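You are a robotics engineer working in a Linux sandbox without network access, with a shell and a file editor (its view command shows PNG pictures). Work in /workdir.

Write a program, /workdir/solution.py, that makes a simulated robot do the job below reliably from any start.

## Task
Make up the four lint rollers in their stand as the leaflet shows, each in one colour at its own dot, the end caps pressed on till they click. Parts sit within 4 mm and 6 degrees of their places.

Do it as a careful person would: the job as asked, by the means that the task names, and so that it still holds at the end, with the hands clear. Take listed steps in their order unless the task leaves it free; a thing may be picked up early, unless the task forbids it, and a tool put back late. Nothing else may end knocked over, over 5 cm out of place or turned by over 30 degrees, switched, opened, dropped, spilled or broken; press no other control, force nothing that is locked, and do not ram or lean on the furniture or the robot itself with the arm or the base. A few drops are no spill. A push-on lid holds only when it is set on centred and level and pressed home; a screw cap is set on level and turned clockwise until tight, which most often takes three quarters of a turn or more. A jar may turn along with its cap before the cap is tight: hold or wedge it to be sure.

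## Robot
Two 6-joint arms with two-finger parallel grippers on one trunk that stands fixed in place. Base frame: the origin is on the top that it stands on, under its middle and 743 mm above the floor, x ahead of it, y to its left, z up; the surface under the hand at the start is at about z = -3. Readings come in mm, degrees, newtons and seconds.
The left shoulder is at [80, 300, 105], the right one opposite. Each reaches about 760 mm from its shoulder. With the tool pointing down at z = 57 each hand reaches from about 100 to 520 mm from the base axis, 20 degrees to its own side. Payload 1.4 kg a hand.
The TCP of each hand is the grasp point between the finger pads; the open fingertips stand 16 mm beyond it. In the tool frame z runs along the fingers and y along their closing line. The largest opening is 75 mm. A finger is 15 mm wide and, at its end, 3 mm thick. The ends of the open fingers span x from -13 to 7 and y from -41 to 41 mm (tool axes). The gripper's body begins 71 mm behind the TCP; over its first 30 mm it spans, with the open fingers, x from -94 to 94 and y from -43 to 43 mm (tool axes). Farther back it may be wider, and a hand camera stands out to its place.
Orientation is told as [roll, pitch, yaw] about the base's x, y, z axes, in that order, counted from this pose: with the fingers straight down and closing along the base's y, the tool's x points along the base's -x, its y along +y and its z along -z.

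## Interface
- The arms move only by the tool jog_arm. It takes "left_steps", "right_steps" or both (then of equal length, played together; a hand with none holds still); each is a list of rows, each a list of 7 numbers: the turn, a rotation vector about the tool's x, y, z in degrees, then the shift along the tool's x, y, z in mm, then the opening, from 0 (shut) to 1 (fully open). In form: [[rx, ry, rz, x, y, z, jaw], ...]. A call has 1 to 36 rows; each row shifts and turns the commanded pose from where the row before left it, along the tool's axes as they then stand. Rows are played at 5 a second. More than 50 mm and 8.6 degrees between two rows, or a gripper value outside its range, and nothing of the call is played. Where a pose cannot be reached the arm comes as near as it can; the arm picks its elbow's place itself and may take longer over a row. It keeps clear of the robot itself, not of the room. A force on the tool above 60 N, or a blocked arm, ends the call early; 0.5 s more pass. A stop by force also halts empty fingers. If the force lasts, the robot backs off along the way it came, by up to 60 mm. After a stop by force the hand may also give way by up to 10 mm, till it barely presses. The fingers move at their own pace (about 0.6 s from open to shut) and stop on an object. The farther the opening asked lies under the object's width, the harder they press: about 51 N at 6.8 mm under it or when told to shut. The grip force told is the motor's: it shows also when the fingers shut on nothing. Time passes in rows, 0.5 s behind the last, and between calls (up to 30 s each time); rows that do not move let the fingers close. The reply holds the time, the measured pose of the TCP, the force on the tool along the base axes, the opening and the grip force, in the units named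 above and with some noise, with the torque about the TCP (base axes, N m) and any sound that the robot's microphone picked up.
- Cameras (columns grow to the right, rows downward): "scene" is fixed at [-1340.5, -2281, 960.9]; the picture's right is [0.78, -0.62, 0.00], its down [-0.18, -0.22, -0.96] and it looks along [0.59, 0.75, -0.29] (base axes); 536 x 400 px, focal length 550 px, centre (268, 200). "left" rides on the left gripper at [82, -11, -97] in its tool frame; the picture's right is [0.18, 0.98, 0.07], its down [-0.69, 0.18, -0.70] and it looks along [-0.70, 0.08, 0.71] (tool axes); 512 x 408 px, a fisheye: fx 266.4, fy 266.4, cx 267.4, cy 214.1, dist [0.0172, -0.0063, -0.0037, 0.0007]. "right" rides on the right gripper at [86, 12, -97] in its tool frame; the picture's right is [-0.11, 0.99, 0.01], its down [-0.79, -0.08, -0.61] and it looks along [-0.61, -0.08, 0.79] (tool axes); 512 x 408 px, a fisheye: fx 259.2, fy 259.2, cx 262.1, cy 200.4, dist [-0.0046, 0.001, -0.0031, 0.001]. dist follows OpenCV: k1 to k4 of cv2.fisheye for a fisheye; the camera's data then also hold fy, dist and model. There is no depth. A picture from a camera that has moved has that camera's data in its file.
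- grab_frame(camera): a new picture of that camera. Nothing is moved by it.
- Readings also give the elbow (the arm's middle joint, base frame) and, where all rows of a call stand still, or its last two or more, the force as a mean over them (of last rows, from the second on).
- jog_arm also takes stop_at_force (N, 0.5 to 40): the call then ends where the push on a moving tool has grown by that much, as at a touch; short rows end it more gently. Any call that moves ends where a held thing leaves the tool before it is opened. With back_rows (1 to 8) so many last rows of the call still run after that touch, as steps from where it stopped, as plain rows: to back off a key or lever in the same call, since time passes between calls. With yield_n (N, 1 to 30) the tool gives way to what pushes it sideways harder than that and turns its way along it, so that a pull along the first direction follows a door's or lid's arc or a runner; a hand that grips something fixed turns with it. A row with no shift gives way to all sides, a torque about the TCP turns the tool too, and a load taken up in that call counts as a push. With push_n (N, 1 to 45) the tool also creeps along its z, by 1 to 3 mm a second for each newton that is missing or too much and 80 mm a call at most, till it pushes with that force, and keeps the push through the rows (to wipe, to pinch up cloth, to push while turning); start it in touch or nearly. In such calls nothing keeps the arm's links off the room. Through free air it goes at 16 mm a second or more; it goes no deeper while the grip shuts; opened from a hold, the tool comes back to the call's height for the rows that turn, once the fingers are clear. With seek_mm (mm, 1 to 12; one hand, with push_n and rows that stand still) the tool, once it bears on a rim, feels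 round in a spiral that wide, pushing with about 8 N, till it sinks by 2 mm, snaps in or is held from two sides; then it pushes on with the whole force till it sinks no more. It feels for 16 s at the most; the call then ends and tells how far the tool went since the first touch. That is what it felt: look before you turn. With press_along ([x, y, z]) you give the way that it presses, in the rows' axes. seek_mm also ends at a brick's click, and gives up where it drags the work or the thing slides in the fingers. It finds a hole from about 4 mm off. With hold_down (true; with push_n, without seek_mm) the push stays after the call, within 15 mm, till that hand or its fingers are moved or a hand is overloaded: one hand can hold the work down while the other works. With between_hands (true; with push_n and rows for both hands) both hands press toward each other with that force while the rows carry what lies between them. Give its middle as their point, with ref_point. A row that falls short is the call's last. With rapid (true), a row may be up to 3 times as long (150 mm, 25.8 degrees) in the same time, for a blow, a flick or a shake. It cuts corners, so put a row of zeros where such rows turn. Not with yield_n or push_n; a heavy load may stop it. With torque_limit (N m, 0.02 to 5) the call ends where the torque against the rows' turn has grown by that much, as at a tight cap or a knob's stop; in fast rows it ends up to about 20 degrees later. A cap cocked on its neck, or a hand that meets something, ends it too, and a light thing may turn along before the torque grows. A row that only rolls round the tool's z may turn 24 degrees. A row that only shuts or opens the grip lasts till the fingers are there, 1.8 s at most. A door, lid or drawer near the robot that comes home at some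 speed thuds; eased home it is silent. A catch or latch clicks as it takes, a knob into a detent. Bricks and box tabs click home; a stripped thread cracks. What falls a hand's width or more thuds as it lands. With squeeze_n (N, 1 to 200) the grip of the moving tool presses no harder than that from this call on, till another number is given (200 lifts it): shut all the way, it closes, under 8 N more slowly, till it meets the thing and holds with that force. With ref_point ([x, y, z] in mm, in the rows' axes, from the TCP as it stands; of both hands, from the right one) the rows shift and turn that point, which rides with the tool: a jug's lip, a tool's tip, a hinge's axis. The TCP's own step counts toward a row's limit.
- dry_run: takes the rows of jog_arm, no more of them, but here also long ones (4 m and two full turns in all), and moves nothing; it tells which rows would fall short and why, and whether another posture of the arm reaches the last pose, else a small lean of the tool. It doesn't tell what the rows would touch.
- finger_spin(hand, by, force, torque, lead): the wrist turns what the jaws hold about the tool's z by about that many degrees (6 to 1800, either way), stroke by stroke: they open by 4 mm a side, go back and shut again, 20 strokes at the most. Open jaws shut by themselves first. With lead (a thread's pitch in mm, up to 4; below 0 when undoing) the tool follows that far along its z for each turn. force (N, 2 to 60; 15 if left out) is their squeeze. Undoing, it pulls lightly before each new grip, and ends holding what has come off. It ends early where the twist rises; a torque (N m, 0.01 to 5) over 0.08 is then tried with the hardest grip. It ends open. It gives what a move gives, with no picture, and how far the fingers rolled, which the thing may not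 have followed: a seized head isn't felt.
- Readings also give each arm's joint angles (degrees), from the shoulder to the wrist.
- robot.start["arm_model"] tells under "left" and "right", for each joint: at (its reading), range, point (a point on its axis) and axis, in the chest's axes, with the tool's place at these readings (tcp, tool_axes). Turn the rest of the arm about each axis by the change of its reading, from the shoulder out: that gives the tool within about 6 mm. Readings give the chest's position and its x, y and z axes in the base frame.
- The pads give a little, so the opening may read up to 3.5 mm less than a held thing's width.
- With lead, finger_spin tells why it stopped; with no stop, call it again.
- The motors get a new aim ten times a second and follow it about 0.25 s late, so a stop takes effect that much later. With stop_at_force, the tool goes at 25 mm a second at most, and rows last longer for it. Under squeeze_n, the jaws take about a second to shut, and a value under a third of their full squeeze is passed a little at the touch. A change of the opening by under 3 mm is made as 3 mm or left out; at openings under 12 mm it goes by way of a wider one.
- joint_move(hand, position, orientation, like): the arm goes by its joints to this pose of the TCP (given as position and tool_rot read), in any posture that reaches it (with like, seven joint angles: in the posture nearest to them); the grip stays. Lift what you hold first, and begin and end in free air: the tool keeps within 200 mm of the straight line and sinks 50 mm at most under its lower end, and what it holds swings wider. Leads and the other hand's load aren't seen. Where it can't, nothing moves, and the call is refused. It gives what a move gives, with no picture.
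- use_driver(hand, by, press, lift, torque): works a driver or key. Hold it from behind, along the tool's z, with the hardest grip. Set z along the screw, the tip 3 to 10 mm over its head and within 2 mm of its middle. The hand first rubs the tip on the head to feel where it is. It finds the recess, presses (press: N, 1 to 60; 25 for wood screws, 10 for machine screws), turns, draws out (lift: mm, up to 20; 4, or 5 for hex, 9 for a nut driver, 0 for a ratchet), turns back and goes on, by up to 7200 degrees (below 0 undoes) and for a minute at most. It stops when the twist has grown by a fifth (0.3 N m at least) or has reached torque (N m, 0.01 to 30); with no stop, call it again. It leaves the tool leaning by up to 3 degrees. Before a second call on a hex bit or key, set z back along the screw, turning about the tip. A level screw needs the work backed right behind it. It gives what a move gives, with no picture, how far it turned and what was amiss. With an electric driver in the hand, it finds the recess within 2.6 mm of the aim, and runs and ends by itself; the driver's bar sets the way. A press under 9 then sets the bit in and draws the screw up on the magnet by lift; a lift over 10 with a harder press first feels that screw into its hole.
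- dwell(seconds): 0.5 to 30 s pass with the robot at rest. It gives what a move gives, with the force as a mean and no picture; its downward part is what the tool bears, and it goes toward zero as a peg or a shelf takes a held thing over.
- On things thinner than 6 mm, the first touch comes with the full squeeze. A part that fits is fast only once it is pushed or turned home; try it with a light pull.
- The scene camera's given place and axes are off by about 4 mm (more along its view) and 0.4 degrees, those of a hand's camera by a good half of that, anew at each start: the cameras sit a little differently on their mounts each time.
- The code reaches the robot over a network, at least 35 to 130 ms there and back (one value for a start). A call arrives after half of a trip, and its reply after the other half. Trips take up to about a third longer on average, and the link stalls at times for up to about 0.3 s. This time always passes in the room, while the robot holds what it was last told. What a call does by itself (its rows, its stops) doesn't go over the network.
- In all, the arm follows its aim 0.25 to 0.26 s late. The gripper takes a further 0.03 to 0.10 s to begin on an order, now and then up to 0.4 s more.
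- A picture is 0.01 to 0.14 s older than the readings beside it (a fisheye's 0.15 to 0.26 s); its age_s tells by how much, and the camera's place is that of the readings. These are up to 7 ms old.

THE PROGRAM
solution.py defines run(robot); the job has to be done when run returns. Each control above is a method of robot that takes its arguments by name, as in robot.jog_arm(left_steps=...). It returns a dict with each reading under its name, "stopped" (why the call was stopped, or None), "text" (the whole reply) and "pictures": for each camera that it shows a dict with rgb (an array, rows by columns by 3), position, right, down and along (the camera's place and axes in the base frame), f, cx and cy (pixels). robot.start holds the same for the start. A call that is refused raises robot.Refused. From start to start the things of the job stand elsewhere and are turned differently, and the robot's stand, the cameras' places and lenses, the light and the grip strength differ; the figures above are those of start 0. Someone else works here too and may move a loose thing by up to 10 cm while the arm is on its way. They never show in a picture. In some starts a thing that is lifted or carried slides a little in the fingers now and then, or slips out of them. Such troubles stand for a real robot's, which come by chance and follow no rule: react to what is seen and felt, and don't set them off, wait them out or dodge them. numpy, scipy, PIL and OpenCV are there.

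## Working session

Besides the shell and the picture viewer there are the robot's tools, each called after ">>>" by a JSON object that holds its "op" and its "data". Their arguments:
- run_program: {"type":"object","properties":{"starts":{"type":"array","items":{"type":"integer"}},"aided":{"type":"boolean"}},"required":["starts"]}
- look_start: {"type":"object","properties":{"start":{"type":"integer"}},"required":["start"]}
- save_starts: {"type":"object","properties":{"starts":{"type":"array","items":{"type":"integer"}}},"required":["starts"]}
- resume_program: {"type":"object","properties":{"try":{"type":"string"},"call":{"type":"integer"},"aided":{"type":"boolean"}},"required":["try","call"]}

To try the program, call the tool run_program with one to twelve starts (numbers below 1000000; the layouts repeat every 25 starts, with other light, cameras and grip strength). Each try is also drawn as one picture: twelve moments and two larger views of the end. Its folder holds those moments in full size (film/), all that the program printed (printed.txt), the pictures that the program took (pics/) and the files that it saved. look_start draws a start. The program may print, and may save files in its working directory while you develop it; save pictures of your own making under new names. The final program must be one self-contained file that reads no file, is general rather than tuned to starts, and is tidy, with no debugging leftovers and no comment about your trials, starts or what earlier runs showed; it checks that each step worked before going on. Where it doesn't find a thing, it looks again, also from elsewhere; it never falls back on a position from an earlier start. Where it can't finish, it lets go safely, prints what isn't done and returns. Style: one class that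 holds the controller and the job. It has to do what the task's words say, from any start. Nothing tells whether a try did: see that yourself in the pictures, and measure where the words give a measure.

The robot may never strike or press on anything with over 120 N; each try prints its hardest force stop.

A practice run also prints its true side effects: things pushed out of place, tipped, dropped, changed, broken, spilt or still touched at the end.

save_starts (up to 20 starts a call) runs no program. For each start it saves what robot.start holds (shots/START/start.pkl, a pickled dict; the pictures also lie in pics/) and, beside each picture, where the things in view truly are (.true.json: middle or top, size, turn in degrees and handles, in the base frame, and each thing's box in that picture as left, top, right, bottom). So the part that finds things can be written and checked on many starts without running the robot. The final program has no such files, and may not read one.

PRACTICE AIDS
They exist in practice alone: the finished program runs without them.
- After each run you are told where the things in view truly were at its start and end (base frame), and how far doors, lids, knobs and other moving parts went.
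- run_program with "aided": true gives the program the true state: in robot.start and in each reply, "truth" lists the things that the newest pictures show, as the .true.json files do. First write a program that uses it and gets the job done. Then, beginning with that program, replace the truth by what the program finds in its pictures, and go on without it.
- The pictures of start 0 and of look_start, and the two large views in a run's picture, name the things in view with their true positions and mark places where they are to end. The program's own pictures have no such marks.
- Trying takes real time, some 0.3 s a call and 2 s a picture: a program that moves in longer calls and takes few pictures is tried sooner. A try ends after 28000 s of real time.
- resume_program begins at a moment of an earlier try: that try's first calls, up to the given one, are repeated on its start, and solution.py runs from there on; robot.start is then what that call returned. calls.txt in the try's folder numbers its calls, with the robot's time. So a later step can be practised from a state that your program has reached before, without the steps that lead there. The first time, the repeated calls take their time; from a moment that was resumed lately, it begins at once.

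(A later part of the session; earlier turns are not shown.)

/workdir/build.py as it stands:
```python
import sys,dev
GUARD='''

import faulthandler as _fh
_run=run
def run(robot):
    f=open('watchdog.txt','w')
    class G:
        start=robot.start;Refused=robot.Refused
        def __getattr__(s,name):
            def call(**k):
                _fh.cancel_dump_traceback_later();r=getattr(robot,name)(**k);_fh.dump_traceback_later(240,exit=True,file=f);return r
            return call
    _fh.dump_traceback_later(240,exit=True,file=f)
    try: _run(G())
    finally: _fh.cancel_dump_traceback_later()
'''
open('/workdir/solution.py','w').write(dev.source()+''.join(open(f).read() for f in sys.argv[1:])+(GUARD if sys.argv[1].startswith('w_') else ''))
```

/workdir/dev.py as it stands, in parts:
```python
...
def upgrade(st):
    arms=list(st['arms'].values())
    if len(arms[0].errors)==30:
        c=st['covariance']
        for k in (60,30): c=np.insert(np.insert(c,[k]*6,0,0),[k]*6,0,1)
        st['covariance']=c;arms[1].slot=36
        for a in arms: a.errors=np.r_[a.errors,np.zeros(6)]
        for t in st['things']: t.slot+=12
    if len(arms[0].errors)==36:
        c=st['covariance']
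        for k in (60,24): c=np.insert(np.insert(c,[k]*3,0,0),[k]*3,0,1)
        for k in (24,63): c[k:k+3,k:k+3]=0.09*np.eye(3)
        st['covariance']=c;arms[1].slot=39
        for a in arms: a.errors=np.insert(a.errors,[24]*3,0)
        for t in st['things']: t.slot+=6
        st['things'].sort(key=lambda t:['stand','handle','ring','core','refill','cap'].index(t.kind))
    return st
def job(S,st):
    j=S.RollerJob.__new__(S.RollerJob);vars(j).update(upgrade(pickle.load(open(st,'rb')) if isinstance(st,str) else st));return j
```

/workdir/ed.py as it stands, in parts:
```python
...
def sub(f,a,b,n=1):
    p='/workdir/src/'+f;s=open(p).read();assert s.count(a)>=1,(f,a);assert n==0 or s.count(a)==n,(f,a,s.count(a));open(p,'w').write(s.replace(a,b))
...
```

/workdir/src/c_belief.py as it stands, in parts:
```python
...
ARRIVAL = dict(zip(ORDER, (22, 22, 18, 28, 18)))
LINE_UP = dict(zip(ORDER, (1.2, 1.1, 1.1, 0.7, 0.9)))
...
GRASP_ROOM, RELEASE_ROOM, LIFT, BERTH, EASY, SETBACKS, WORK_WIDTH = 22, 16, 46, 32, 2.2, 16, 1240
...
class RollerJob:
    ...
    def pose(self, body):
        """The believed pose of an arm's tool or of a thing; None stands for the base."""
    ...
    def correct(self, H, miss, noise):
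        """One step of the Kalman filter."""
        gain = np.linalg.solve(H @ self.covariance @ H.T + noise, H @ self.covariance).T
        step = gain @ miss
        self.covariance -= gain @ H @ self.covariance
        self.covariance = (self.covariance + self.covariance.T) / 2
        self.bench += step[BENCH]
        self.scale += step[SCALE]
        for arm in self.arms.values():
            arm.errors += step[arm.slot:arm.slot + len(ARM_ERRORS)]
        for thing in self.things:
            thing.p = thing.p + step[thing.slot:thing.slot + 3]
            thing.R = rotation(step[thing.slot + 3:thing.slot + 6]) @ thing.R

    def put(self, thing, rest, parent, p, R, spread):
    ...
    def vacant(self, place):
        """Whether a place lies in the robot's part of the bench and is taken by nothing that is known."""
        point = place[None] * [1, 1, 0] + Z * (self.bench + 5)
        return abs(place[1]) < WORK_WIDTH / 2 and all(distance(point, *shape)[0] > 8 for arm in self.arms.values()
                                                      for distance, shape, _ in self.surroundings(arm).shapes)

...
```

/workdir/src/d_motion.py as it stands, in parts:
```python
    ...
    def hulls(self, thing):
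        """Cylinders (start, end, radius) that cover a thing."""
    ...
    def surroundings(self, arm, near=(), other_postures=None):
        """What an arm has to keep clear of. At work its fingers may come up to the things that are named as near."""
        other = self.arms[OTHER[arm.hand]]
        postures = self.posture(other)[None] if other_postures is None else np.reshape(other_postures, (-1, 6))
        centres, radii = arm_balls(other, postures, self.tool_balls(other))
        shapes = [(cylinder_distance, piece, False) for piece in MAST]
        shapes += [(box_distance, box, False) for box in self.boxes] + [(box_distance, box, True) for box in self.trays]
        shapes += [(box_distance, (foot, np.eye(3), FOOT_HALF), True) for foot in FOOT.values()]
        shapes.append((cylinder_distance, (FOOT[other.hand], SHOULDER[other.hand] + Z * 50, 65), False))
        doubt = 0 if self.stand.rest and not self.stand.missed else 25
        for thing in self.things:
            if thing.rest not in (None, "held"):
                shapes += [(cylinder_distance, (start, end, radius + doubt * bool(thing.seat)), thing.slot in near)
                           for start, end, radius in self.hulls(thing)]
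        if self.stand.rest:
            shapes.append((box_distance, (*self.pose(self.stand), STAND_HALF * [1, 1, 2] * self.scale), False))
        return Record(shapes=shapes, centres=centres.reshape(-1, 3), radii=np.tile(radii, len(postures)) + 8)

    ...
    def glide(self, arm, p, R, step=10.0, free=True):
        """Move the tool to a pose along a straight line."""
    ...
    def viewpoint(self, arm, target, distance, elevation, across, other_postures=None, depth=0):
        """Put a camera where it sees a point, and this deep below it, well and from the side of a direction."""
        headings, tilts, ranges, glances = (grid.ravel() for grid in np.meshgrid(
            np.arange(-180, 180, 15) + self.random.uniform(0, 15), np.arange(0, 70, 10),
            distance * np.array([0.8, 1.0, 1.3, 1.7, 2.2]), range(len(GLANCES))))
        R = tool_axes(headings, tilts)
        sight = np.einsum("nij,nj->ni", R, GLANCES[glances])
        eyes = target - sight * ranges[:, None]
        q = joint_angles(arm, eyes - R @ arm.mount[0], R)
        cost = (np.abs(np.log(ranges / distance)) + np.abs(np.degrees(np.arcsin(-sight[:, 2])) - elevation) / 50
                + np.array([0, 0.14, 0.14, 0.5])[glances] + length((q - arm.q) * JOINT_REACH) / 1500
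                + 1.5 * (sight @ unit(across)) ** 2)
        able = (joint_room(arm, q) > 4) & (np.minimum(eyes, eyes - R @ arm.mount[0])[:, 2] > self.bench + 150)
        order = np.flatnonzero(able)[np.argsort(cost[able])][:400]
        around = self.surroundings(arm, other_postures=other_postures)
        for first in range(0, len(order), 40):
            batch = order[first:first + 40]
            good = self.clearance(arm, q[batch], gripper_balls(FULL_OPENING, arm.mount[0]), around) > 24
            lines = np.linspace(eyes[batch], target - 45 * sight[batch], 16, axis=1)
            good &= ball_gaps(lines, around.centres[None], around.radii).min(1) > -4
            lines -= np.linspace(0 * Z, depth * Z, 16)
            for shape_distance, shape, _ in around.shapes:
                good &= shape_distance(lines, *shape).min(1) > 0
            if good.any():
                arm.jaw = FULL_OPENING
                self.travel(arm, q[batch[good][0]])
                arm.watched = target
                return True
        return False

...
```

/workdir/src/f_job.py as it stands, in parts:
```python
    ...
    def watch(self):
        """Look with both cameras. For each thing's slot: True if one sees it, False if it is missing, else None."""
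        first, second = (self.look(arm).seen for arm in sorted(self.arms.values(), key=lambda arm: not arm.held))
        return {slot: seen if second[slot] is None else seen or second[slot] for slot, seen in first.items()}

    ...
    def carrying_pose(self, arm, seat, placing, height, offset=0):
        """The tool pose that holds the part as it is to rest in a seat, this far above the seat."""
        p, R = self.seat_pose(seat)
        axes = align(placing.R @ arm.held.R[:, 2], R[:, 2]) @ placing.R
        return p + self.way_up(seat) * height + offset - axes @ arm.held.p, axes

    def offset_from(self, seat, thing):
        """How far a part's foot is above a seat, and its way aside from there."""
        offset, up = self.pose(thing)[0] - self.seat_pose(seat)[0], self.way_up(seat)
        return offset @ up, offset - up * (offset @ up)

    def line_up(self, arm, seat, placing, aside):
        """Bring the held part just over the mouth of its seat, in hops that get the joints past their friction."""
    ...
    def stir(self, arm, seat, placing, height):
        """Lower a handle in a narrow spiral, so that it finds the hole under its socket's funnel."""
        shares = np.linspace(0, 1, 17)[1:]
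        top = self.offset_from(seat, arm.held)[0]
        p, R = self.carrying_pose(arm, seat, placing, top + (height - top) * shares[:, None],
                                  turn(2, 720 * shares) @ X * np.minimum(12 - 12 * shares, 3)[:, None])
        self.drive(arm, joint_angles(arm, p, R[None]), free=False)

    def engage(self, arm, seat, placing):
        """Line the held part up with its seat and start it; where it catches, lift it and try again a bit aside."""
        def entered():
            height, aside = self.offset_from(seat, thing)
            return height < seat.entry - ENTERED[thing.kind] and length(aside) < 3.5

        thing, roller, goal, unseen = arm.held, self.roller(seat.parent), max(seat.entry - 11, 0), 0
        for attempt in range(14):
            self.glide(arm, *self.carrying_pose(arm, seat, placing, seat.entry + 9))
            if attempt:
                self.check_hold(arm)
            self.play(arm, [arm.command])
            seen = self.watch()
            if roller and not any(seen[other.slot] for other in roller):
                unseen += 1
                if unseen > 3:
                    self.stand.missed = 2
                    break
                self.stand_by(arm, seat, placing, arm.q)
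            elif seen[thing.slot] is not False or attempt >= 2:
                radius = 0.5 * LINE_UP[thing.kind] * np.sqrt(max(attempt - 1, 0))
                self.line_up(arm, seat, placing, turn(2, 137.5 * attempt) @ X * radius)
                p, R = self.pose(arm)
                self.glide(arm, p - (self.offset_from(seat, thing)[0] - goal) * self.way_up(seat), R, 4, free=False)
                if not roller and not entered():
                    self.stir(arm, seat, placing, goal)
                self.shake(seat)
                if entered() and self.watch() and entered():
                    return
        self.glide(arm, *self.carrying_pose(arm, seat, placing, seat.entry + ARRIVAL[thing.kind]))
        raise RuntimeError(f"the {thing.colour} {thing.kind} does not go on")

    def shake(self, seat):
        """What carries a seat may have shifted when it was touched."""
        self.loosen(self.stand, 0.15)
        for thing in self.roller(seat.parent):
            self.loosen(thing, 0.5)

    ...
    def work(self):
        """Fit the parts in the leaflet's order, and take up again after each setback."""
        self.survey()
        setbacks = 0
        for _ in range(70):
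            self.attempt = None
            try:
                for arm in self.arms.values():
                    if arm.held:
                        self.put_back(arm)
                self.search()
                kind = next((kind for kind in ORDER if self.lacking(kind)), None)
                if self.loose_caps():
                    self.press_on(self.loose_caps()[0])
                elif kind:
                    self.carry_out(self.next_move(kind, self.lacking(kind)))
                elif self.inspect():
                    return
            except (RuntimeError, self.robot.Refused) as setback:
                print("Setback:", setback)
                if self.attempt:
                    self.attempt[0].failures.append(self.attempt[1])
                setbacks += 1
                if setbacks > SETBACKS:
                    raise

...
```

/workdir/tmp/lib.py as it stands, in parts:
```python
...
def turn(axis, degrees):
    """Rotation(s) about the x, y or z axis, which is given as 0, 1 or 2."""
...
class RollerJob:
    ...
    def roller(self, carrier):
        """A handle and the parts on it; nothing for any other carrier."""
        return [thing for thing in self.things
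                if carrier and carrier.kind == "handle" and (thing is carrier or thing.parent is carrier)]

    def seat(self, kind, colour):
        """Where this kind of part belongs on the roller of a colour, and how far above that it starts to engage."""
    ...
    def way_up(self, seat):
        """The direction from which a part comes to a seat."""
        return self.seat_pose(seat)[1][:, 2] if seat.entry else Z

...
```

```bash
cd /workdir && cat > e1.py <<'E'
from ed import *
sub('d_motion.py','''        doubt = 0 if self.stand.rest and not self.stand.missed else 25
        for thing in self.things:
            if thing.rest not in (None, "held"):
                shapes += [(cylinder_distance, (start, end, radius + doubt * bool(thing.seat)), thing.slot in near)
                           for start, end, radius in self.hulls(thing)]
''','''        for thing in self.things:
            if thing.rest not in (None, "held"):
                shapes += [(cylinder_distance, hull, thing.slot in near) for hull in self.hulls(thing)]
''')
sub('d_motion.py','''        around = self.surroundings(arm, other_postures=other_postures)
''','''        around = self.surroundings(arm, other_postures=other_postures)
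        berth = 24 if self.stand.rest and not self.stand.missed else 38
''')
sub('d_motion.py','around) > 24','around) > berth')
sub('f_job.py','''goal, unseen = arm.held, self.roller(seat.parent), max(seat.entry - 11, 0), 0''','''goal = arm.held, self.roller(seat.parent), max(seat.entry - 11, 0)''')
sub('f_job.py','thing, roller, goal = arm.held, self.roller(seat.parent),','thing, goal = arm.held,')
s=open('src/f_job.py').read();a=s.index('            if roller and not any');b=s.index('        self.glide(arm, *self.carrying_pose(arm, seat, placing, seat.entry + ARRIVAL')
s=s[:a]+'''            if False in (seen[thing.slot], seen[seat.parent.slot]) and attempt < 2:
                continue
            if seat.parent.missed >= 3:
                break
            radius = 0.5 * LINE_UP[thing.kind] * np.sqrt(max(attempt - 1, 0))
            self.line_up(arm, seat, placing, turn(2, 137.5 * attempt) @ X * radius)
            p, R = self.pose(arm)
            self.glide(arm, p - (self.offset_from(seat, thing)[0] - goal) * self.way_up(seat), R, 4, free=False)
            if seat.rest == "socketed" and not entered():
                self.stir(arm, seat, placing, goal)
            self.shake(seat)
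            if entered() and self.watch() and entered():
                return
'''+s[b:]
open('src/f_job.py','w').write(s)
sub('f_job.py','''                setbacks += 1
''','''                setbacks += SETBACKS / 2 if str(setback).startswith("not found") else 1
''')
sub('c_belief.py','''        return abs(place[1]) < WORK_WIDTH / 2 and all(distance(point, *shape)[0] > 8 for arm in self.arms.values()
                                                      for distance, shape, _ in self.surroundings(arm).shapes)''','''        shapes = [entry for arm in self.arms.values() for entry in self.surroundings(arm).shapes]
        return abs(place[1]) < WORK_WIDTH / 2 and all(distance(point, *shape)[0] > 8 for distance, shape, _ in shapes
                                                      if not any(shape is tray for tray in self.trays))''')
E
python e1.py; python - <<'E'
s=open('dev.py').read()
s=s.replace("    return st\n","    for t in st['things']: vars(t).setdefault('last_place',None)\n    return st\n")
open('dev.py','w').write(s)
E
export OMP_NUM_THREADS=1; V=1 timeout 280 python t78.py 029_14 724 refill grey 30 | grep -v 's$' > tmp/o1 & V=1 timeout 280 python t78.py 029_15 1040 core grey 24 | grep -v 's$' > tmp/o2; wait; cut -c1-150 tmp/o1 | head -30;  cut -c1-150 tmp/o2 | grep -v False; N=12 ST=4 W=70 O=tmp/b1.png python t74.py 029_14 724 331 -375 29;
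```

```text
    try lying [ 98. 124.  23.] [0. 1. 0.] False [0.32]
    try lying [174. 133.  23.] [-0.21  0.98  0.  ] False []
    try lying [ 337. -411.   23.] [-0.5   0.87  0.  ] True [0.87]
0726 0.7s lying [ 314.66 -378.06   21.2 ] [-0.47  0.88 -0.03]
    try standing [ 456. -330.   -0.] [0. 0. 1.] False [0.15, 0.19]
    try lying [ 341. -427.   24.] [-0.5   0.87  0.  ] True [1.0, 0.98]
0729 0.8s lying [ 313.05 -384.18   30.59] [-0.49  0.87  0.01]
    try standing [ 456. -330.   -1.] [0. 0. 1.] False [0.16, 0.18]
    try standing [ 494. -190.   -1.] [0. 0. 1.] False [0.31, 0.38, 0.39]
    try lying [ 341. -427.   23.] [-0.5   0.87  0.  ] True [1.0, 0.98, 0.99]
0732 1.1s lying [ 313.07 -384.11   30.87] [-0.49  0.87  0.01]
    try standing [ 494. -190.   -1.] [0. 0. 1.] False [0.3, 0.38, 0.36]
    try lying [ 341. -427.   23.] [-0.5   0.87  0.  ] True [1.0, 0.98, 0.99, 0.94]
0735 1.2s lying [ 313.36 -384.28   31.27] [-0.49  0.87  0.01]
    try lying [ 341. -427.   22.] [-0.5   0.87  0.  ] True [1.0, 0.98, 0.99, 0.94]
0738 1.3s lying [ 313.47 -384.09   31.09] [-0.49  0.87  0.01]
    try standing [ 494. -150.   -2.] [0. 0. 1.] False [0.4, 0.39, 0.29]
    try lying [ 92. 120.  22.] [0. 1. 0.] False [0.24]
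    try lying [ 92. 120.  22.] [0. 1. 0.] False [0.24]
    try standing [ 458. -250.   -2.] [0. 0. 1.] False [0.23, 0.24]
    try lying [241. 188.  22.] [0.1  0.99 0.  ] False []
    try standing [ 458. -250.   -2.] [0. 0. 1.] False [0.22, 0.22, 0.4]
    try lying [ 126. -598.   22.] [0. 1. 0.] False []
    try lying [ 356. -432.   22.] [-0.41  0.91  0.  ] True [0.97]
0753 1.6s lying [ 336.   -386.     23.61] [-0.41  0.91  0.  ]
    try lying [ 126. -598.   22.] [0. 1. 0.] False []
    try lying [ 360. -432.   22.] [-0.41  0.91  0.  ] False [0.64]
    try lying [-32. 151.  22.] [0.81 0.59 0.  ] False []
    try standing [ 446. -146.   -2.] [0. 0. 1.] False [0.27, 0.35]
    try standing [ 406. -248.   -2.] [0. 0. 1.] False [0.41]
    try standing [404.  68.  -6.] [0. 0. 1.] True [0.67]
1057 0.6s standing [406.98  73.7   46.7 ] [0. 0. 1.]
    try lying [  61. -620.   11.] [-0.1   0.99  0.  ] True [0.73]
1071 4.5s lying [  56.   -574.     17.49] [-0.1   0.99  0.  ]
    try standing [234. 200.  -6.] [0. 0. 1.] True [0.76]
1104 1.5s standing [234.   200.    46.71] [0. 0. 1.]
    try standing [234. 200.  -6.] [0. 0. 1.] True [0.76]
1107 1.2s standing [234.   200.    46.71] [0. 0. 1.]
257
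```

```bash
cd /workdir && ls && wc -l src/*.py && cat mk.sh && cat src/w_dev.py
```

```text
base.py
build.py
cam0.py
dev.py
dr.py
e1.py
ed.py
fake.py
fake2.py
kfit.py
kfit2.py
kin0.py
lay.py
lg.sh
main.py
mk.sh
mont.py
ortho.py
pics
runs
sfm.py
shots
show.py
slides.py
smoke.py
solution.py
src
st.py
start0
t1.py
t10.py
t11.py
t12.py
t13.py
t14.py
t15.py
t16.py
t17.py
t18.py
t19.py
t2.py
t20.py
t21.py
t22.py
t23.py
t24.py
t25.py
t26.py
t27.py
t28.py
t29.py
t3.py
t30.py
t31.py
t32.py
t33.py
t34.py
t35.py
t36.py
t37.py
t38.py
t39.py
t4.py
t40.py
t41.py
t42.py
t43.py
t44.py
t45.py
t46.py
t47.py
t48.py
t49.py
t5.py
t50.py
t51.py
t52.py
t6.py
t60.py
t61.py
t62.py
t63.py
t64.py
t65.py
t66.py
t67.py
t68.py
t69.py
t7.py
t70.py
t71.py
t72.py
t73.py
t74.py
t75.py
t76.py
t77.py
t78.py
t79.py
t8.py
t80.py
t81.py
t82.py
t9.py
tmp
tt.sh
w_dev.py
w_fr.py
w_g2.py
w_guard.py
w_lag.py
w_survey.py
why.py
zoom.py
   367 src/a_geometry.py
   362 src/b_vision.py
   516 src/c_belief.py
   354 src/d_motion.py
   250 src/e_plan.py
   315 src/f_job.py
  2164 total
#!/bin/bash
# mk.sh [run_start call] : build the logging version, optionally resuming from a checkpoint
cd /workdir; python build.py w_dev.py
[ -n "$1" ] && sed -i "s#RESUME=None#RESUME='/workdir/runs/$1/c$(printf %04d $2).pkl'#" solution.py
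[ -n "$1" ] && python -c "import base64,zlib;print('CKPT=%r'%base64.b64encode(zlib.compress(open('runs/$1/c%04d.pkl'%$2,'rb').read())))" >> solution.py
[ -n "$SB" ] && sed -i "s#SETBACKS=3;#SETBACKS=$SB;#" solution.py
[ -n "$DROP" ] && sed -i "s#;DROP=0;#;DROP=$DROP;#" solution.py
python -c "import solution" && grep -o "SETBACKS=[0-9]*;.*" solution.pycat: src/w_dev.py: No such file or directory
```

```bash
cd /workdir && cat src/c_belief.py
```

```text
# ---------------------------------------------------------------------------------------------------- the job

# The filter holds both arms' errors, the bench's height, the kit's scale and then six values for each thing.
BENCH, SCALE = 2 * len(ARM_ERRORS), 2 * len(ARM_ERRORS) + 1

# How much a thing may shift and turn when it is brushed, by how it rests.
GIVE = {"standing": [2, 2, 0.02, 0.02, 0.02, 0.7], "lying": [2, 2, 0.7, 0.7, 0.7, 1.5],
        "held": [1.5, 0.3, 1.5, 0.5, 3, 0.5], "socketed": [0.5, 0.5, 0.05, 0.8, 0.8, 0],
        "threaded": [0.5, 0.5, 0.1, 0.5, 0.5, 0]}
LANDING = {"standing": [1.5, 1.5, 9, 0.02, 0.02, 0], "lying": [3, 3, 2, 1.5, 1.5, 2],
           "socketed": [0.8, 0.8, 2, 1.2, 1.2, 0], "threaded": [0.6, 0.6, 2, 0.5, 0.5, 0]}

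# For each kind of part, in the leaflet's order: the height of its seat, how far above that it starts to engage, how
# much lower it is surely in, how much higher it arrives, how well it has to be lined up, how far it may slide down by
# itself, how far the fingers back off from it, how hard they hold it and what it weighs.
ORDER = ("handle", "ring", "core", "refill", "cap")
DISCS = ("ring", "cap")
SEAT_HEIGHT = dict(zip(ORDER, (11.8, 91, 101.5, 101.3, 205.2)))
ENTRY = dict(zip(ORDER, (29.4, 120, 109.5, 99.9, 5.8)))
ENTERED = dict(zip(ORDER, (6.8, 4.5, 4.5, 4.5, 2.4)))
ARRIVAL = dict(zip(ORDER, (22, 22, 18, 28, 18)))
LINE_UP = dict(zip(ORDER, (1.2, 1.1, 1.1, 0.7, 0.9)))
SLIDES = dict(zip(ORDER, ([0, 10, 16], [10, 20, 30, 40, 50, 65, 80], [0, 20, 40, 60], [0, 20, 40, 60], [0])))
BACK_OFF = dict(zip(ORDER, (50, 50, 65, 65, 35)))
SQUEEZE = dict(zip(ORDER, (35, 30, 25, 18, 30)))
WEIGHT = dict(zip(ORDER, (0.3, 0.12, 0.3, 0.3, 0.12)))
PUSHES = np.arange(4, 53, 4.0)
GRASP_ROOM, RELEASE_ROOM, LIFT, BERTH, EASY, SETBACKS, WORK_WIDTH = 22, 16, 46, 32, 2.2, 16, 1240

# The first pictures: the arm's swing to its own side, the tool's reach and height, its tilt and its turn.
SURVEY = ((0, 310, 160, 0, 15), (33, 290, 160, 0, -20), (35, 185, 160, 0, 5), (-3, 175, 160, 0, 15),
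          (-42, 175, 160, 0, 0), (-72, 200, 160, 0, -10), (-70, 300, 160, 0, -15), (-58, 370, 165, 5, 25),
          (-38, 280, 160, 0, -15), (-30, 270, 225, 22, 10), (-24, 380, 170, 8, 20))
SEARCH = [(x, y, 0) for y in (120, 280, -30, -190, 400, -380, -540) for x in (120, 280, 440, 590)
          if x < 500 or y > 0]

# Directions in the tool frame in which a hand camera sees past its own fingers.
GLANCES = unit(np.array([[-0.45, 0, 1], [-0.45, -0.45, 1], [-0.45, 0.45, 1], [-0.9, 0, 1]]))


class RollerJob:
    """Controls both arms, keeps track of the parts and makes up the rollers."""

    def __init__(self, robot):
        self.robot = robot
        self.reading = robot.start
        self.random = np.random.default_rng(0)
        self.arms = {}
        for index, hand in enumerate(SIDE):
            p, R = self.read_pose(hand)
            picture = robot.start["pictures"][hand]
            axes = Rotation.from_matrix(np.column_stack([picture[key] for key in ("right", "down", "along")]))
            self.arms[hand] = Record(
                kind="arm", hand=hand, slot=index * len(ARM_ERRORS), errors=ARM_ERRORS.copy(), held=None,
                mount=(R.T @ (picture["position"] - p), R.T @ axes.as_matrix()), q=joint_angles(AS_READ[hand], p, R),
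                opening=FULL_OPENING, jaw=FULL_OPENING, aim=None, command=None, slack=np.zeros(6), watched=None,
                palettes=[], failures=[], lag=LAG.copy(), lag_covariance=LAG_SPREAD[:, None] ** 2 * np.eye(4))
        self.bench, self.scale, self.clicked, self.attempt = -3.0, 1.0, False, None
        self.covariance = np.diag(np.r_[ARM_SPREAD, ARM_SPREAD, 6, 0.06] ** 2)
        self.things, self.boxes, self.trays, self.stand, self.bare = [], [], [], None, None

    # ------------------------------------------------------------------------------------------ what is believed

    def read_pose(self, hand):
        R = Rotation.from_euler("xyz", self.reading[hand + "_tool_rot"], degrees=True).as_matrix()
        return np.array(self.reading[hand + "_position"]), R @ TOOL_DOWN

    def take_reading(self, reading):
        """Adopt a reply's readings. What was known of an arm's errors in its last posture fades as it moves."""
        self.reading = reading
        for arm in self.arms.values():
            q = joint_angles(AS_READ[arm.hand], *self.read_pose(arm.hand))
            moved = np.where(np.abs(q - arm.q).max() > 0.15, q - arm.q, 0)
            kept, span = np.exp(-length(moved) / 10), slice(arm.slot + PLAY.start, arm.slot + STRAY.stop)
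            arm.errors[PLAY.start:STRAY.stop] *= kept
            self.covariance[span] *= kept
            self.covariance[:, span] *= kept
            self.doubt(arm, np.sqrt(1 - kept ** 2))
            arm.slack = np.clip(arm.slack + moved / 0.13, -1, 1)
            arm.q, arm.opening = q, reading[arm.hand + "_opening"]

    def doubt(self, arm, times):
        """Become less sure of the errors that an arm has in its present posture."""
        span = slice(arm.slot + PLAY.start, arm.slot + STRAY.stop)
        self.covariance[span, span] += np.diag(ARM_SPREAD[PLAY.start:STRAY.stop] * times) ** 2

    @staticmethod
    def error_weights(arm, q):
        """How much each of an arm's joint errors counts in a posture."""
        torques = gravity_torques(arm_chain(arm, q))
        backlash = np.clip(torques * [0, 0, 0, 16, 16, 16] - arm.slack, -1, 1)
        return np.array([np.ones(6), torques, backlash, np.ones(6)])

    def joint_errors(self, arm, q):
        return np.sum(self.error_weights(arm, q) * arm.errors[:PLAY.stop].reshape(4, 6), 0)

    def pose(self, body):
        """The believed pose of an arm's tool or of a thing; None stands for the base."""
        if body is None:
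            return np.zeros(3), np.eye(3)
        if body.kind == "arm":
            chain = arm_chain(body, self.posture(body))
            return chain.p, chain.R
        p, R = self.pose(body.parent)
        return p + R @ body.p, R @ body.R

    @staticmethod
    def camera_mount(arm):
        error = arm.errors[MOUNT]
        return arm.mount[0] + error[:3], rotation(error[3:]) @ arm.mount[1]

    def place_view(self, view):
        """Give a picture the believed pose of its camera."""
        (p, R), mount = self.pose(view.arm), self.camera_mount(view.arm)
        view.p, view.R = p + R @ mount[0], R @ mount[1]

    def sensitivity(self, body, point):
        """How a point on an arm's tool or on a thing shifts and turns with each value of the filter."""
        if body is None:
            return np.zeros((6, len(self.covariance)))
        if body.kind == "arm":
            M = self.sensitivity(None, point)
            jacobian = arm_jacobian(arm_chain(body, self.posture(body)), point)
            M[:, body.slot:body.slot + PLAY.stop] = np.tile(jacobian, 4) * self.error_weights(body, body.q).ravel()
            M[:3, body.slot + STRAY.start:body.slot + STRAY.stop] = np.eye(3)
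            M[:, body.slot + BASE.start:body.slot + BASE.stop] = twist_map(SHOULDER[body.hand], np.eye(3), point)
            return M
        M = self.sensitivity(body.parent, point)
        M[:, body.slot:body.slot + 6] = twist_map(self.pose(body)[0], self.pose(body.parent)[1], point)
        return M

    def seen_sensitivity(self, view, thing):
        """The same for a thing as a camera sees it, with the kit's scale as a seventh row."""
        point, mount = self.pose(thing)[0], view.arm.slot + MOUNT.start
        M = self.sensitivity(thing, point) - self.sensitivity(view.arm, point)
        M[:, mount:mount + 6] -= twist_map(view.p, self.pose(view.arm)[1], point)
        return np.vstack([M, np.eye(len(self.covariance))[SCALE]])

    def forget(self, slot, spread):
        span = slice(slot, slot + len(spread))
        self.covariance[span] = self.covariance[:, span] = 0
        self.covariance[span, span] = np.diag(np.square(spread))

    @staticmethod
    def give(thing):
        """The ways, as columns, in which a thing may shift and turn by itself; a held one turns about the TCP."""
        return twist_map(thing.p * (thing.rest != "held"), np.eye(3), thing.p) * GIVE[thing.rest]

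    def loosen(self, thing, times=1.0):
        span = slice(thing.slot, thing.slot + 6)
        self.covariance[span, span] += self.give(thing) @ self.give(thing).T * times ** 2

    def surprise(self, H, miss, noise):
        return miss @ np.linalg.solve(H @ self.covariance @ H.T + noise, miss)

    def correct(self, H, miss, noise):
        """One step of the Kalman filter."""
        gain = np.linalg.solve(H @ self.covariance @ H.T + noise, H @ self.covariance).T
        step = gain @ miss
        self.covariance -= gain @ H @ self.covariance
        self.covariance = (self.covariance + self.covariance.T) / 2
        self.bench += step[BENCH]
        self.scale += step[SCALE]
        for arm in self.arms.values():
            arm.errors += step[arm.slot:arm.slot + len(ARM_ERRORS)]
        for thing in self.things:
            thing.p = thing.p + step[thing.slot:thing.slot + 3]
            thing.R = rotation(step[thing.slot + 3:thing.slot + 6]) @ thing.R

    def put(self, thing, rest, parent, p, R, spread):
        """Believe that a thing rests this way on a parent, at about this pose in the base frame."""
        origin, axes = self.pose(parent)
        thing.rest, thing.parent, thing.p, thing.R, thing.missed = rest, parent, axes.T @ (p - origin), axes.T @ R, 0
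        thing.seat, thing.home = None, False
        self.forget(thing.slot, spread)
        if rest == "standing":
            H = np.zeros((1, len(self.covariance)))
            H[0, thing.slot + 2], H[0, BENCH] = 1, -1
            self.correct(H, np.array([self.bench - thing.p[2]]), np.array([[0.01]]))

    def add_thing(self, kind, colour):
        thing = Record(kind=kind, colour=colour, slot=len(self.covariance), rest=None, parent=None, p=np.zeros(3),
                       R=np.eye(3), seat=None, home=False, missed=0, last_place=None)
        self.covariance = np.pad(self.covariance, (0, 6))
        self.things.append(thing)
        return thing

    def located(self):
        """The things whose place is known; the rollers' parts are lost along with their stand."""
        return [thing for thing in self.things if thing.rest and (self.stand.rest or not thing.seat)]

    # ------------------------------------------------------------------------------------------ seeing

    def visible(self, view, thing, points):
        """Which points of a thing neither the robot nor another thing hides in a picture."""
        clear = sample(view.lit, pixels_of(view, points), cv2.INTER_NEAREST) > 0
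        for arm in self.arms.values():
            p, R = self.pose(arm)
            for corners in gripper_pieces(arm.opening):
                clear &= ~hidden_by_piece(corners, (view.p - p) @ R, (points - p) @ R, 0 if thing is arm.held else 2)
            balls = HAND_BALLS[:0] if arm is view.arm else gripper_balls(0, arm.mount[0])[:-2 * len(FINGER_BALLS)]
            centres, radii = arm_balls(arm, self.posture(arm)[None], balls)
            clear &= ~hidden_by_balls(centres[0], radii, view.p, points)
        for centre, R, half in self.boxes:
            eye, local = (view.p - centre) @ R + X * half, (points - centre) @ R + X * half
            crossing = eye + (local - eye) * eye[0] / (eye[0] - local[:, :1])
            clear &= (local[:, 0] * eye[0] > 0) | (np.abs(crossing) > half).any(1)
        for other in self.located():
            if other is not thing:
                p, R = self.pose(other)
                eye, local = (view.p - p) @ R / self.scale, (points - p) @ R / self.scale
                for profile, place, _ in solids_of(other):
                    half = profile.max(0) * [1, 0.5]
                    near = clear & hidden_by_balls((place + Z * half[1])[None], length(half) + 9, eye, local)
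                    if near.any():
                        clear[near] = ~hidden_by_solid(profile, eye - place, local[near] - place)
        return clear

    def expected_edges(self, view, thing, change=np.zeros(7)):
        """The visible outline of a thing whose pose and scale are changed a little, and how it moves with them."""
        p, R = self.pose(thing)
        p, R, scale = p + change[:3], rotation(change[3:6]) @ R, self.scale + change[6]
        eye, rows = (view.p - p) @ R / scale, []
        for profile, place, tint in solids_of(thing):
            spacing = max(1.6, length(eye - place - Z * profile[:, 1].mean()) * 3 / view.lens["f"])
            points, tangents, outward, creases = outline(profile, eye - place, spacing, tint == "grey")
            across = unit(np.cross(tangents, points + place - eye))
            across *= np.sign(np.sum(across * outward, 1))[:, None]
            open_view = ~hidden_by_solid(profile, eye - place, points + 0.15 * across)
            rows.append(np.column_stack([(points + place) @ R.T * scale + p, tangents @ R.T, across @ R.T, creases,
                                         np.full(len(points), TINTS.index(tint))])[open_view])
        rows = np.vstack(rows)
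        whole = len(rows)
        rows = rows[self.visible(view, thing, rows[:, :3])]
        points = rows[:, :3]
        pixels = pixels_of(view, points)
        rates = np.stack([(pixels_of(view, points + 0.01 * axis) - pixels) / 0.01 for axis in (X, Y, Z)], -1)
        normals = unit(np.einsum("nij,nj->ni", rates, rows[:, 3:6]))[:, ::-1] * [1, -1]
        normals *= np.sign(np.einsum("ni,nij,nj->n", normals, rates, rows[:, 6:9]))[:, None]
        pull = np.einsum("ni,nij->nj", normals, rates)
        jacobian = np.column_stack([pull, np.cross(points - p, pull) * DEGREE, np.sum(pull * (points - p), 1) / scale])
        return Record(points=points, pixels=pixels, normals=normals, jacobian=jacobian, creases=rows[:, 9] > 0,
                      tints=rows[:, 10].astype(int), share=len(rows) / max(whole, 1))

    def fit_outline(self, view, thing, slack):
        """Lay a thing's outline onto a picture. Gives how much of it is found and what that measures; else None."""
        H = self.seen_sensitivity(view, thing)
        give = H[:, thing.slot:thing.slot + 6] @ self.give(thing) * slack
        values, vectors = np.linalg.eigh(H @ self.covariance @ H.T + give @ give.T)
        root = 1.5 * vectors * np.sqrt(np.maximum(values, 0))
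        change = np.zeros(7)
        for attempt in range(4):
            edge = self.expected_edges(view, thing, root @ change)
            if len(edge.pixels) < 14:
                return None
            jacobian = edge.jacobian @ root
            reach = 3 if attempt else int(np.clip(2 * np.percentile(length(jacobian), 90), 3, 30))
            offsets, merit = edge_candidates(view, edge, reach)
            offsets += (jacobian @ change)[:, None]
            starts = change + np.vstack([np.zeros(7), self.random.normal(0, 0.7, (2 * reach - 6, 7))])
            before = change
            change, offsets, weights = match_edges(jacobian, offsets, merit, starts,
                                                   np.geomspace(max(reach / 3.5, 1.3), 0.6, 7))
            if np.abs(jacobian @ (change - before)).max() < 1.5:
                break
        found = weights > 0.17
        precision = weights * found / 0.3 ** 2 * min(1, 50 / max(found.sum(), 1))
        girth, heights = length(edge.jacobian[:, :3]), edge.points @ self.pose(thing)[1][:, 2]
        flaws = [0.2 * ~edge.creases, 0.15 * edge.normals, 0.03 * girth, 0.002 * girth * (heights - heights.mean())]
        A = np.column_stack([edge.jacobian, offsets, *flaws])
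        normal = A.T * precision @ A + np.diag([0] * 8 + [1] * 5)
        normal -= normal[:, 8:] @ np.linalg.solve(normal[8:, 8:], normal[8:])
        values, vectors = np.linalg.eigh(normal[:7, :7])
        values, vectors = values[values > 1e-4], vectors[:, values > 1e-4]
        rows = (vectors * np.sqrt(values)).T
        floor = rows * [0.1, 0.1, 0.1, 0.05, 0.05, 0.05, 0.002]
        support = min(found.mean(), 2 * np.mean(found & own_paint(view, edge, offsets - jacobian @ before)))
        return Record(support=support, count=found.sum(), share=edge.share, edge=edge, found=found,
                      measurement=(rows @ H, vectors.T @ normal[:7, 7] / np.sqrt(values),
                                   np.eye(len(rows)) + floor @ floor.T))

    def track(self, view, thing, slack):
        """Refine the belief by a thing's outline. True if it is seen, False if it is missing, None if out of view.

        The slack tells how far the thing may have shifted; with much of it, a clear outline is believed anywhere.
        """
        self.place_view(view)
        p, R = self.pose(thing)
        ends = np.array([p + R @ (place + Z * height) * self.scale for profile, place, _ in solids_of(thing)
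                         for height in np.linspace(0, profile[:, 1].max(), 4)])
        in_view = sample(view.lit, pixels_of(view, ends)).any() and length(ends - view.p).min() < 520
        fit = in_view and self.fit_outline(view, thing, slack)
        if not fit or (fit.share < 0.25 and (len(fit.found) < 24 or fit.support < 0.62 or slack > 1)):
            return None
        H, miss, noise = fit.measurement
        if fit.support < 0.45 or fit.count < 12 or self.surprise(H, miss, noise) > 30:
            afar = thing.rest == "held" and thing is not view.arm.held
            if afar or slack < 1 or fit.support < 0.62 or fit.share < 0.45 or fit.count < 23:
                painted = thing.colour in COLOURS and own_paint(view, self.expected_edges(view, thing)).mean() > 0.5
                return None if fit.share < 0.6 or len(fit.found) < 30 or painted else False
            self.loosen(thing, slack)
        self.correct(H, miss, noise * max(1, self.surprise(H, miss, noise) / 12) ** 2)
        return True

    def picture(self, arm):
        view = develop(self.robot.grab_frame(camera=arm.hand)["pictures"][arm.hand], self.camera_mount(arm),
                       arm.opening, arm.palettes)
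        view.arm, view.reading, view.slack = arm, self.reading, arm.slack
        self.place_view(view)
        return view

    def study(self, view):
        """Track all things in a picture, those that are best known first, and note what was seen of each.

        Where several are off their places, it may be the camera that is. What is off even so has shifted by itself.
        """
        things = sorted(self.located(), key=lambda thing: np.trace(self.covariance[thing.slot:, thing.slot:][:3, :3]))
        view.seen = {thing.slot: self.track(view, thing, 0.3) for thing in things}
        if sum(view.seen[thing.slot] is False and not thing.missed for thing in things) >= 2:
            self.doubt(view.arm, 7)
            if self.stand.rest:
                self.loosen(self.stand)
            things.sort(key=lambda thing: not view.seen[thing.slot])
            view.seen = {thing.slot: self.track(view, thing, 0.3) for thing in things}
        for thing in self.located():
            seen = view.seen[thing.slot] = view.seen[thing.slot] or self.track(view, thing, 3)
            thing.missed = 0 if seen else thing.missed + (seen is False)
        for thing in self.located()[::-1]:
            carried = [view.seen[other.slot] for other in self.located() if other.parent is thing]
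            if True in carried:
                view.seen[thing.slot], thing.missed = True, 0
            elif False in carried and view.seen[thing.slot] is None:
                thing.missed += 1
        self.place_view(view)
        return view

    def look(self, arm):
        return self.study(self.picture(arm))

    def revisit(self, views):
        """Yield earlier pictures, each with the arms believed to stand as they then did."""
        now, slacks = self.reading, [arm.slack for arm in self.arms.values()]
        for view in views:
            self.take_reading(view.reading)
            view.arm.slack = view.slack
            self.place_view(view)
            yield view
        self.take_reading(now)
        for arm, slack in zip(self.arms.values(), slacks):
            arm.slack = slack

    # ------------------------------------------------------------------------------------------ finding the parts

    def rough_calibration(self, views):
        """Find the arms' joint offsets and the bench's height from the coloured discs that several pictures show."""
        blobs = [blob for view in views for blob in round_blobs(view)]
        arms = list(self.arms.values())
        for tolerance in (40, 15):
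            groups = [best for best, *_ in gather_blobs(blobs, self.bench, tolerance).values() if len(best.blobs) > 1]
            if len(groups) < 3:
                return
            heights = np.array([group.place[2] - self.bench for group in groups])
            sights = {arm.hand: [] for arm in arms}
            for view in self.revisit(views):
                q = view.arm.q + self.joint_errors(view.arm, view.arm.q) - view.arm.errors[OFFSET]
                sights[view.arm.hand] += [[i, *q, *view.arm.mount[1] @ pixel_rays(view.lens, blob.centre)]
                                          for i, group in enumerate(groups) for blob in group.blobs
                                          if blob.view is view]

            def misses(x):
                places = np.column_stack([x[19:].reshape(-1, 2), heights + x[18]])
                out = [[(x[18] + 3) / 6]]
                for arm, errors in zip(arms, x[:18].reshape(2, 9)):
                    rows = np.array(sights[arm.hand]).reshape(-1, 10)
                    chain = arm_chain(arm, rows[:, 1:7] + errors[:6])
                    lines = np.einsum("ni,nij->nj", places[rows[:, 0].astype(int)] - chain.p, chain.R)
                    out += [(unit(lines - arm.mount[0] - errors[6:]) - rows[:, 7:]).ravel() / 0.006,
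                            errors / np.r_[ARM_SPREAD[OFFSET], ARM_SPREAD[MOUNT][:3]]]
                return np.concatenate(out)

            start = np.r_[np.zeros(18), self.bench, np.ravel([group.place[:2] for group in groups])]
            x = least_squares(misses, start, loss="soft_l1", f_scale=1.5, x_scale="jac", max_nfev=60).x
            self.bench = x[18]
            for arm, errors in zip(arms, x[:18].reshape(2, 9)):
                arm.errors[OFFSET], arm.errors[MOUNT][:3] = errors[:6], errors[6:]
                if len(sights[arm.hand]) > 10:
                    self.forget(arm.slot, np.minimum(ARM_SPREAD[OFFSET], 0.5))
            list(self.revisit(views))
        self.forget(BENCH, [2.0])

    def find_stand(self, views, groups):
        """Place the stand by its row of four dots; the sockets are on the side where its plate is wider."""
        dots = row_of_dots(groups)
        if dots is None:
            return
        middle = dots.mean(0)
        along = unit(np.linalg.svd(dots - middle)[2][0] * [1, 1, 0])
        shares, _ = tint_shares(views, middle[2])
        plate = [sample(shares["bench"], (dots + side * 40 * np.cross(Z, along) - BENCH_GRID[0, 0])[:, 1::-1] / CELL)
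                 for side in (1, -1)]
        along *= 1 if plate[0].sum() > plate[1].sum() else -1
        if self.stand.order is None:
            self.scale = np.ptp(dots @ along) / (3 * SOCKET_PITCH)
            self.forget(SCALE, [0.01])
        self.stand.order = [COLOURS[i] for i in np.argsort(dots @ along)]
        R = np.column_stack([along, np.cross(Z, along), Z])
        foot = middle * [1, 1, 0] + Z * self.bench - R[:, 1] * DOT_ROW * self.scale
        self.put(self.stand, "standing", None, foot, R, [3, 3, 9, 0.02, 0.02, 1])

    def confirm(self, thing, rest, p, R, views):
        """Try a place for a missing thing, and keep it only if its outline shows there in the pictures."""
        tilt = 5 if thing.kind in DISCS else 1.7
        spread = [3, 3, 9, 0.02, 0.02, 0] if rest == "standing" else [4, 4, 2, tilt, tilt, tilt]
        self.put(thing, rest, None, p, R, spread)
        nearest = sorted(views, key=lambda view: length(view.p - p))[:8]
        fits = [self.fit_outline(view, thing, 0) for view in self.revisit(nearest)]
        supports = [fit.support for fit in fits if fit and fit.share > 0.5]
        if not supports or np.median(supports) < (0.55 if thing.kind == "handle" else 0.65):
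            thing.rest = None
        return bool(thing.rest)

    def vacant(self, place):
        """Whether a place lies in the robot's part of the bench and is taken by nothing that is known."""
        point = place[None] * [1, 1, 0] + Z * (self.bench + 5)
        shapes = [entry for arm in self.arms.values() for entry in self.surroundings(arm).shapes]
        return abs(place[1]) < WORK_WIDTH / 2 and all(distance(point, *shape)[0] > 8 for distance, shape, _ in shapes
                                                      if not any(shape is tray for tray in self.trays))

    def missing(self, *kinds):
        return [thing for thing in self.things if not thing.rest and (thing.kind in kinds or not kinds)]

    def find_handles(self, views):
        """Look for handles at the height at which they lie on their tray, and then on the bench."""
        for height in self.bench + np.array([25, 12]) * self.scale:
            shares = self.missing("handle") and tint_shares(views, height)[0]
            for thing in self.missing("handle"):
                line = lying_handle(shares[thing.colour], self.scale)
                if line:
                    self.confirm(thing, "lying", line[0] + Z * height, align(Z, line[1]), views)

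    def find_tubes(self, views):
        """Look for cores and refills that stand, and then for those that have fallen over."""
        for kind, foot in upright_tubes(views, self.bench, self.scale) if self.missing("core", "refill") else []:
            if self.missing(kind) and self.vacant(foot):
                self.confirm(self.missing(kind)[0], "standing", foot, np.eye(3), views)
        for thing in self.missing("core", "refill"):
            for foot, axis in lying_tubes(views, thing.kind, self.bench, self.scale):
                if self.vacant(foot + 50 * axis) and self.confirm(thing, "lying", foot, align(Z, axis), views):
                    break

    def find_discs(self, views, groups):
        """Give rings and caps the places of their blobs. As they can look alike, the best attested go first."""
        claims = [(thing, group) for thing in self.missing(*DISCS)
                  for group in groups.get((thing.kind, thing.colour), [])]
        for thing, group in sorted(claims, key=lambda claim: -len(claim[1].blobs)):
            foot = group.place * [1, 1, 0] + Z * self.bench
            if thing.rest or any(length(self.pose(other)[0] - foot) < 22 for other in self.located()):
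                continue
            top = self.top_side(thing, group.place, Z, [blob.view for blob in group.blobs])
            if top[2] != (1 if thing.kind == "ring" else -1):
                self.confirm(thing, "standing", foot, np.eye(3), views)

    def top_side(self, disc, middle, axis, views):
        """The direction along a disc's axis that leads away from the face with the hole; zero if none is seen."""
        votes = 0
        for view in self.revisit(views):
            facing = unit(view.p - middle) @ axis
            face = (middle + np.sign(facing) * axis * HEIGHT[disc.kind] / 2
                    + DISC_MIDDLE @ align(Z, axis).T[:2] * RADIUS[disc.kind])
            if self.visible(view, disc, face[::5, ::5].reshape(-1, 3)).all():
                votes += facing ** 3 * (-2 if shows_hole(view, pixels_of(view, face)) else 1)
        return axis * np.sign(votes)

    def find_tumbled(self, thing, views):
        """Look for a coloured part that may lean, lie on something, stand on its rim or be upside down."""
        known = [hull for other in self.located() for hull in self.hulls(other)]
        for cell in peaks(cv2.GaussianBlur(tint_shares(views, self.bench + 15)[0][thing.colour], (0, 0), 5), 0.4)[:8]:
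            start = BENCH_GRID[cell] + Z * (self.bench + 15)
            showing = [view for view in self.revisit(sorted(views, key=lambda view: length(view.p - start))[:8])
                       if self.visible(view, thing, start[None])[0]]
            if len(showing) < 3 or any(cylinder_distance(start, *hull) < 0 for hull in known):
                continue
            middle, axis = tumbled_pose(showing, thing, start, self.bench, self.scale, self.random)
            axis = self.top_side(thing, middle, axis, showing) if thing.kind == "cap" else axis
            foot = middle - axis * HEIGHT[thing.kind] / 2 * self.scale
            apart = all(cylinder_distance(middle, *hull) > 0 for hull in known)
            if axis.any() and apart and self.confirm(thing, "lying", foot, align(Z, axis), showing):
                return

    def find_missing(self, views):
        """Search pictures for all things whose place isn't known; gives those that are found."""
        sought = self.missing()
        groups = gather_blobs([blob for view in self.revisit(views) for blob in round_blobs(view)], self.bench, 12)
        if not self.stand.rest:
            self.find_stand(views, groups)
        self.find_handles(views)
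        self.find_tubes(views)
        self.find_discs(views, groups)
        for thing in self.missing("handle", *DISCS):
            self.find_tumbled(thing, views)
        return [thing for thing in sought if thing.rest]

    def locate_missing(self, views):
        """Find what is missing in some pictures, and measure it in each."""
        found = self.find_missing(views)
        for view in self.revisit(views):
            for thing in found:
                self.track(view, thing, 0)

    def list_parts(self):
        self.stand = self.add_thing("stand", "black")
        self.stand.order = None
        for kind in ORDER:
            for colour in COLOURS:
                self.add_thing(kind, "grey" if kind in ("core", "refill") else colour)
```

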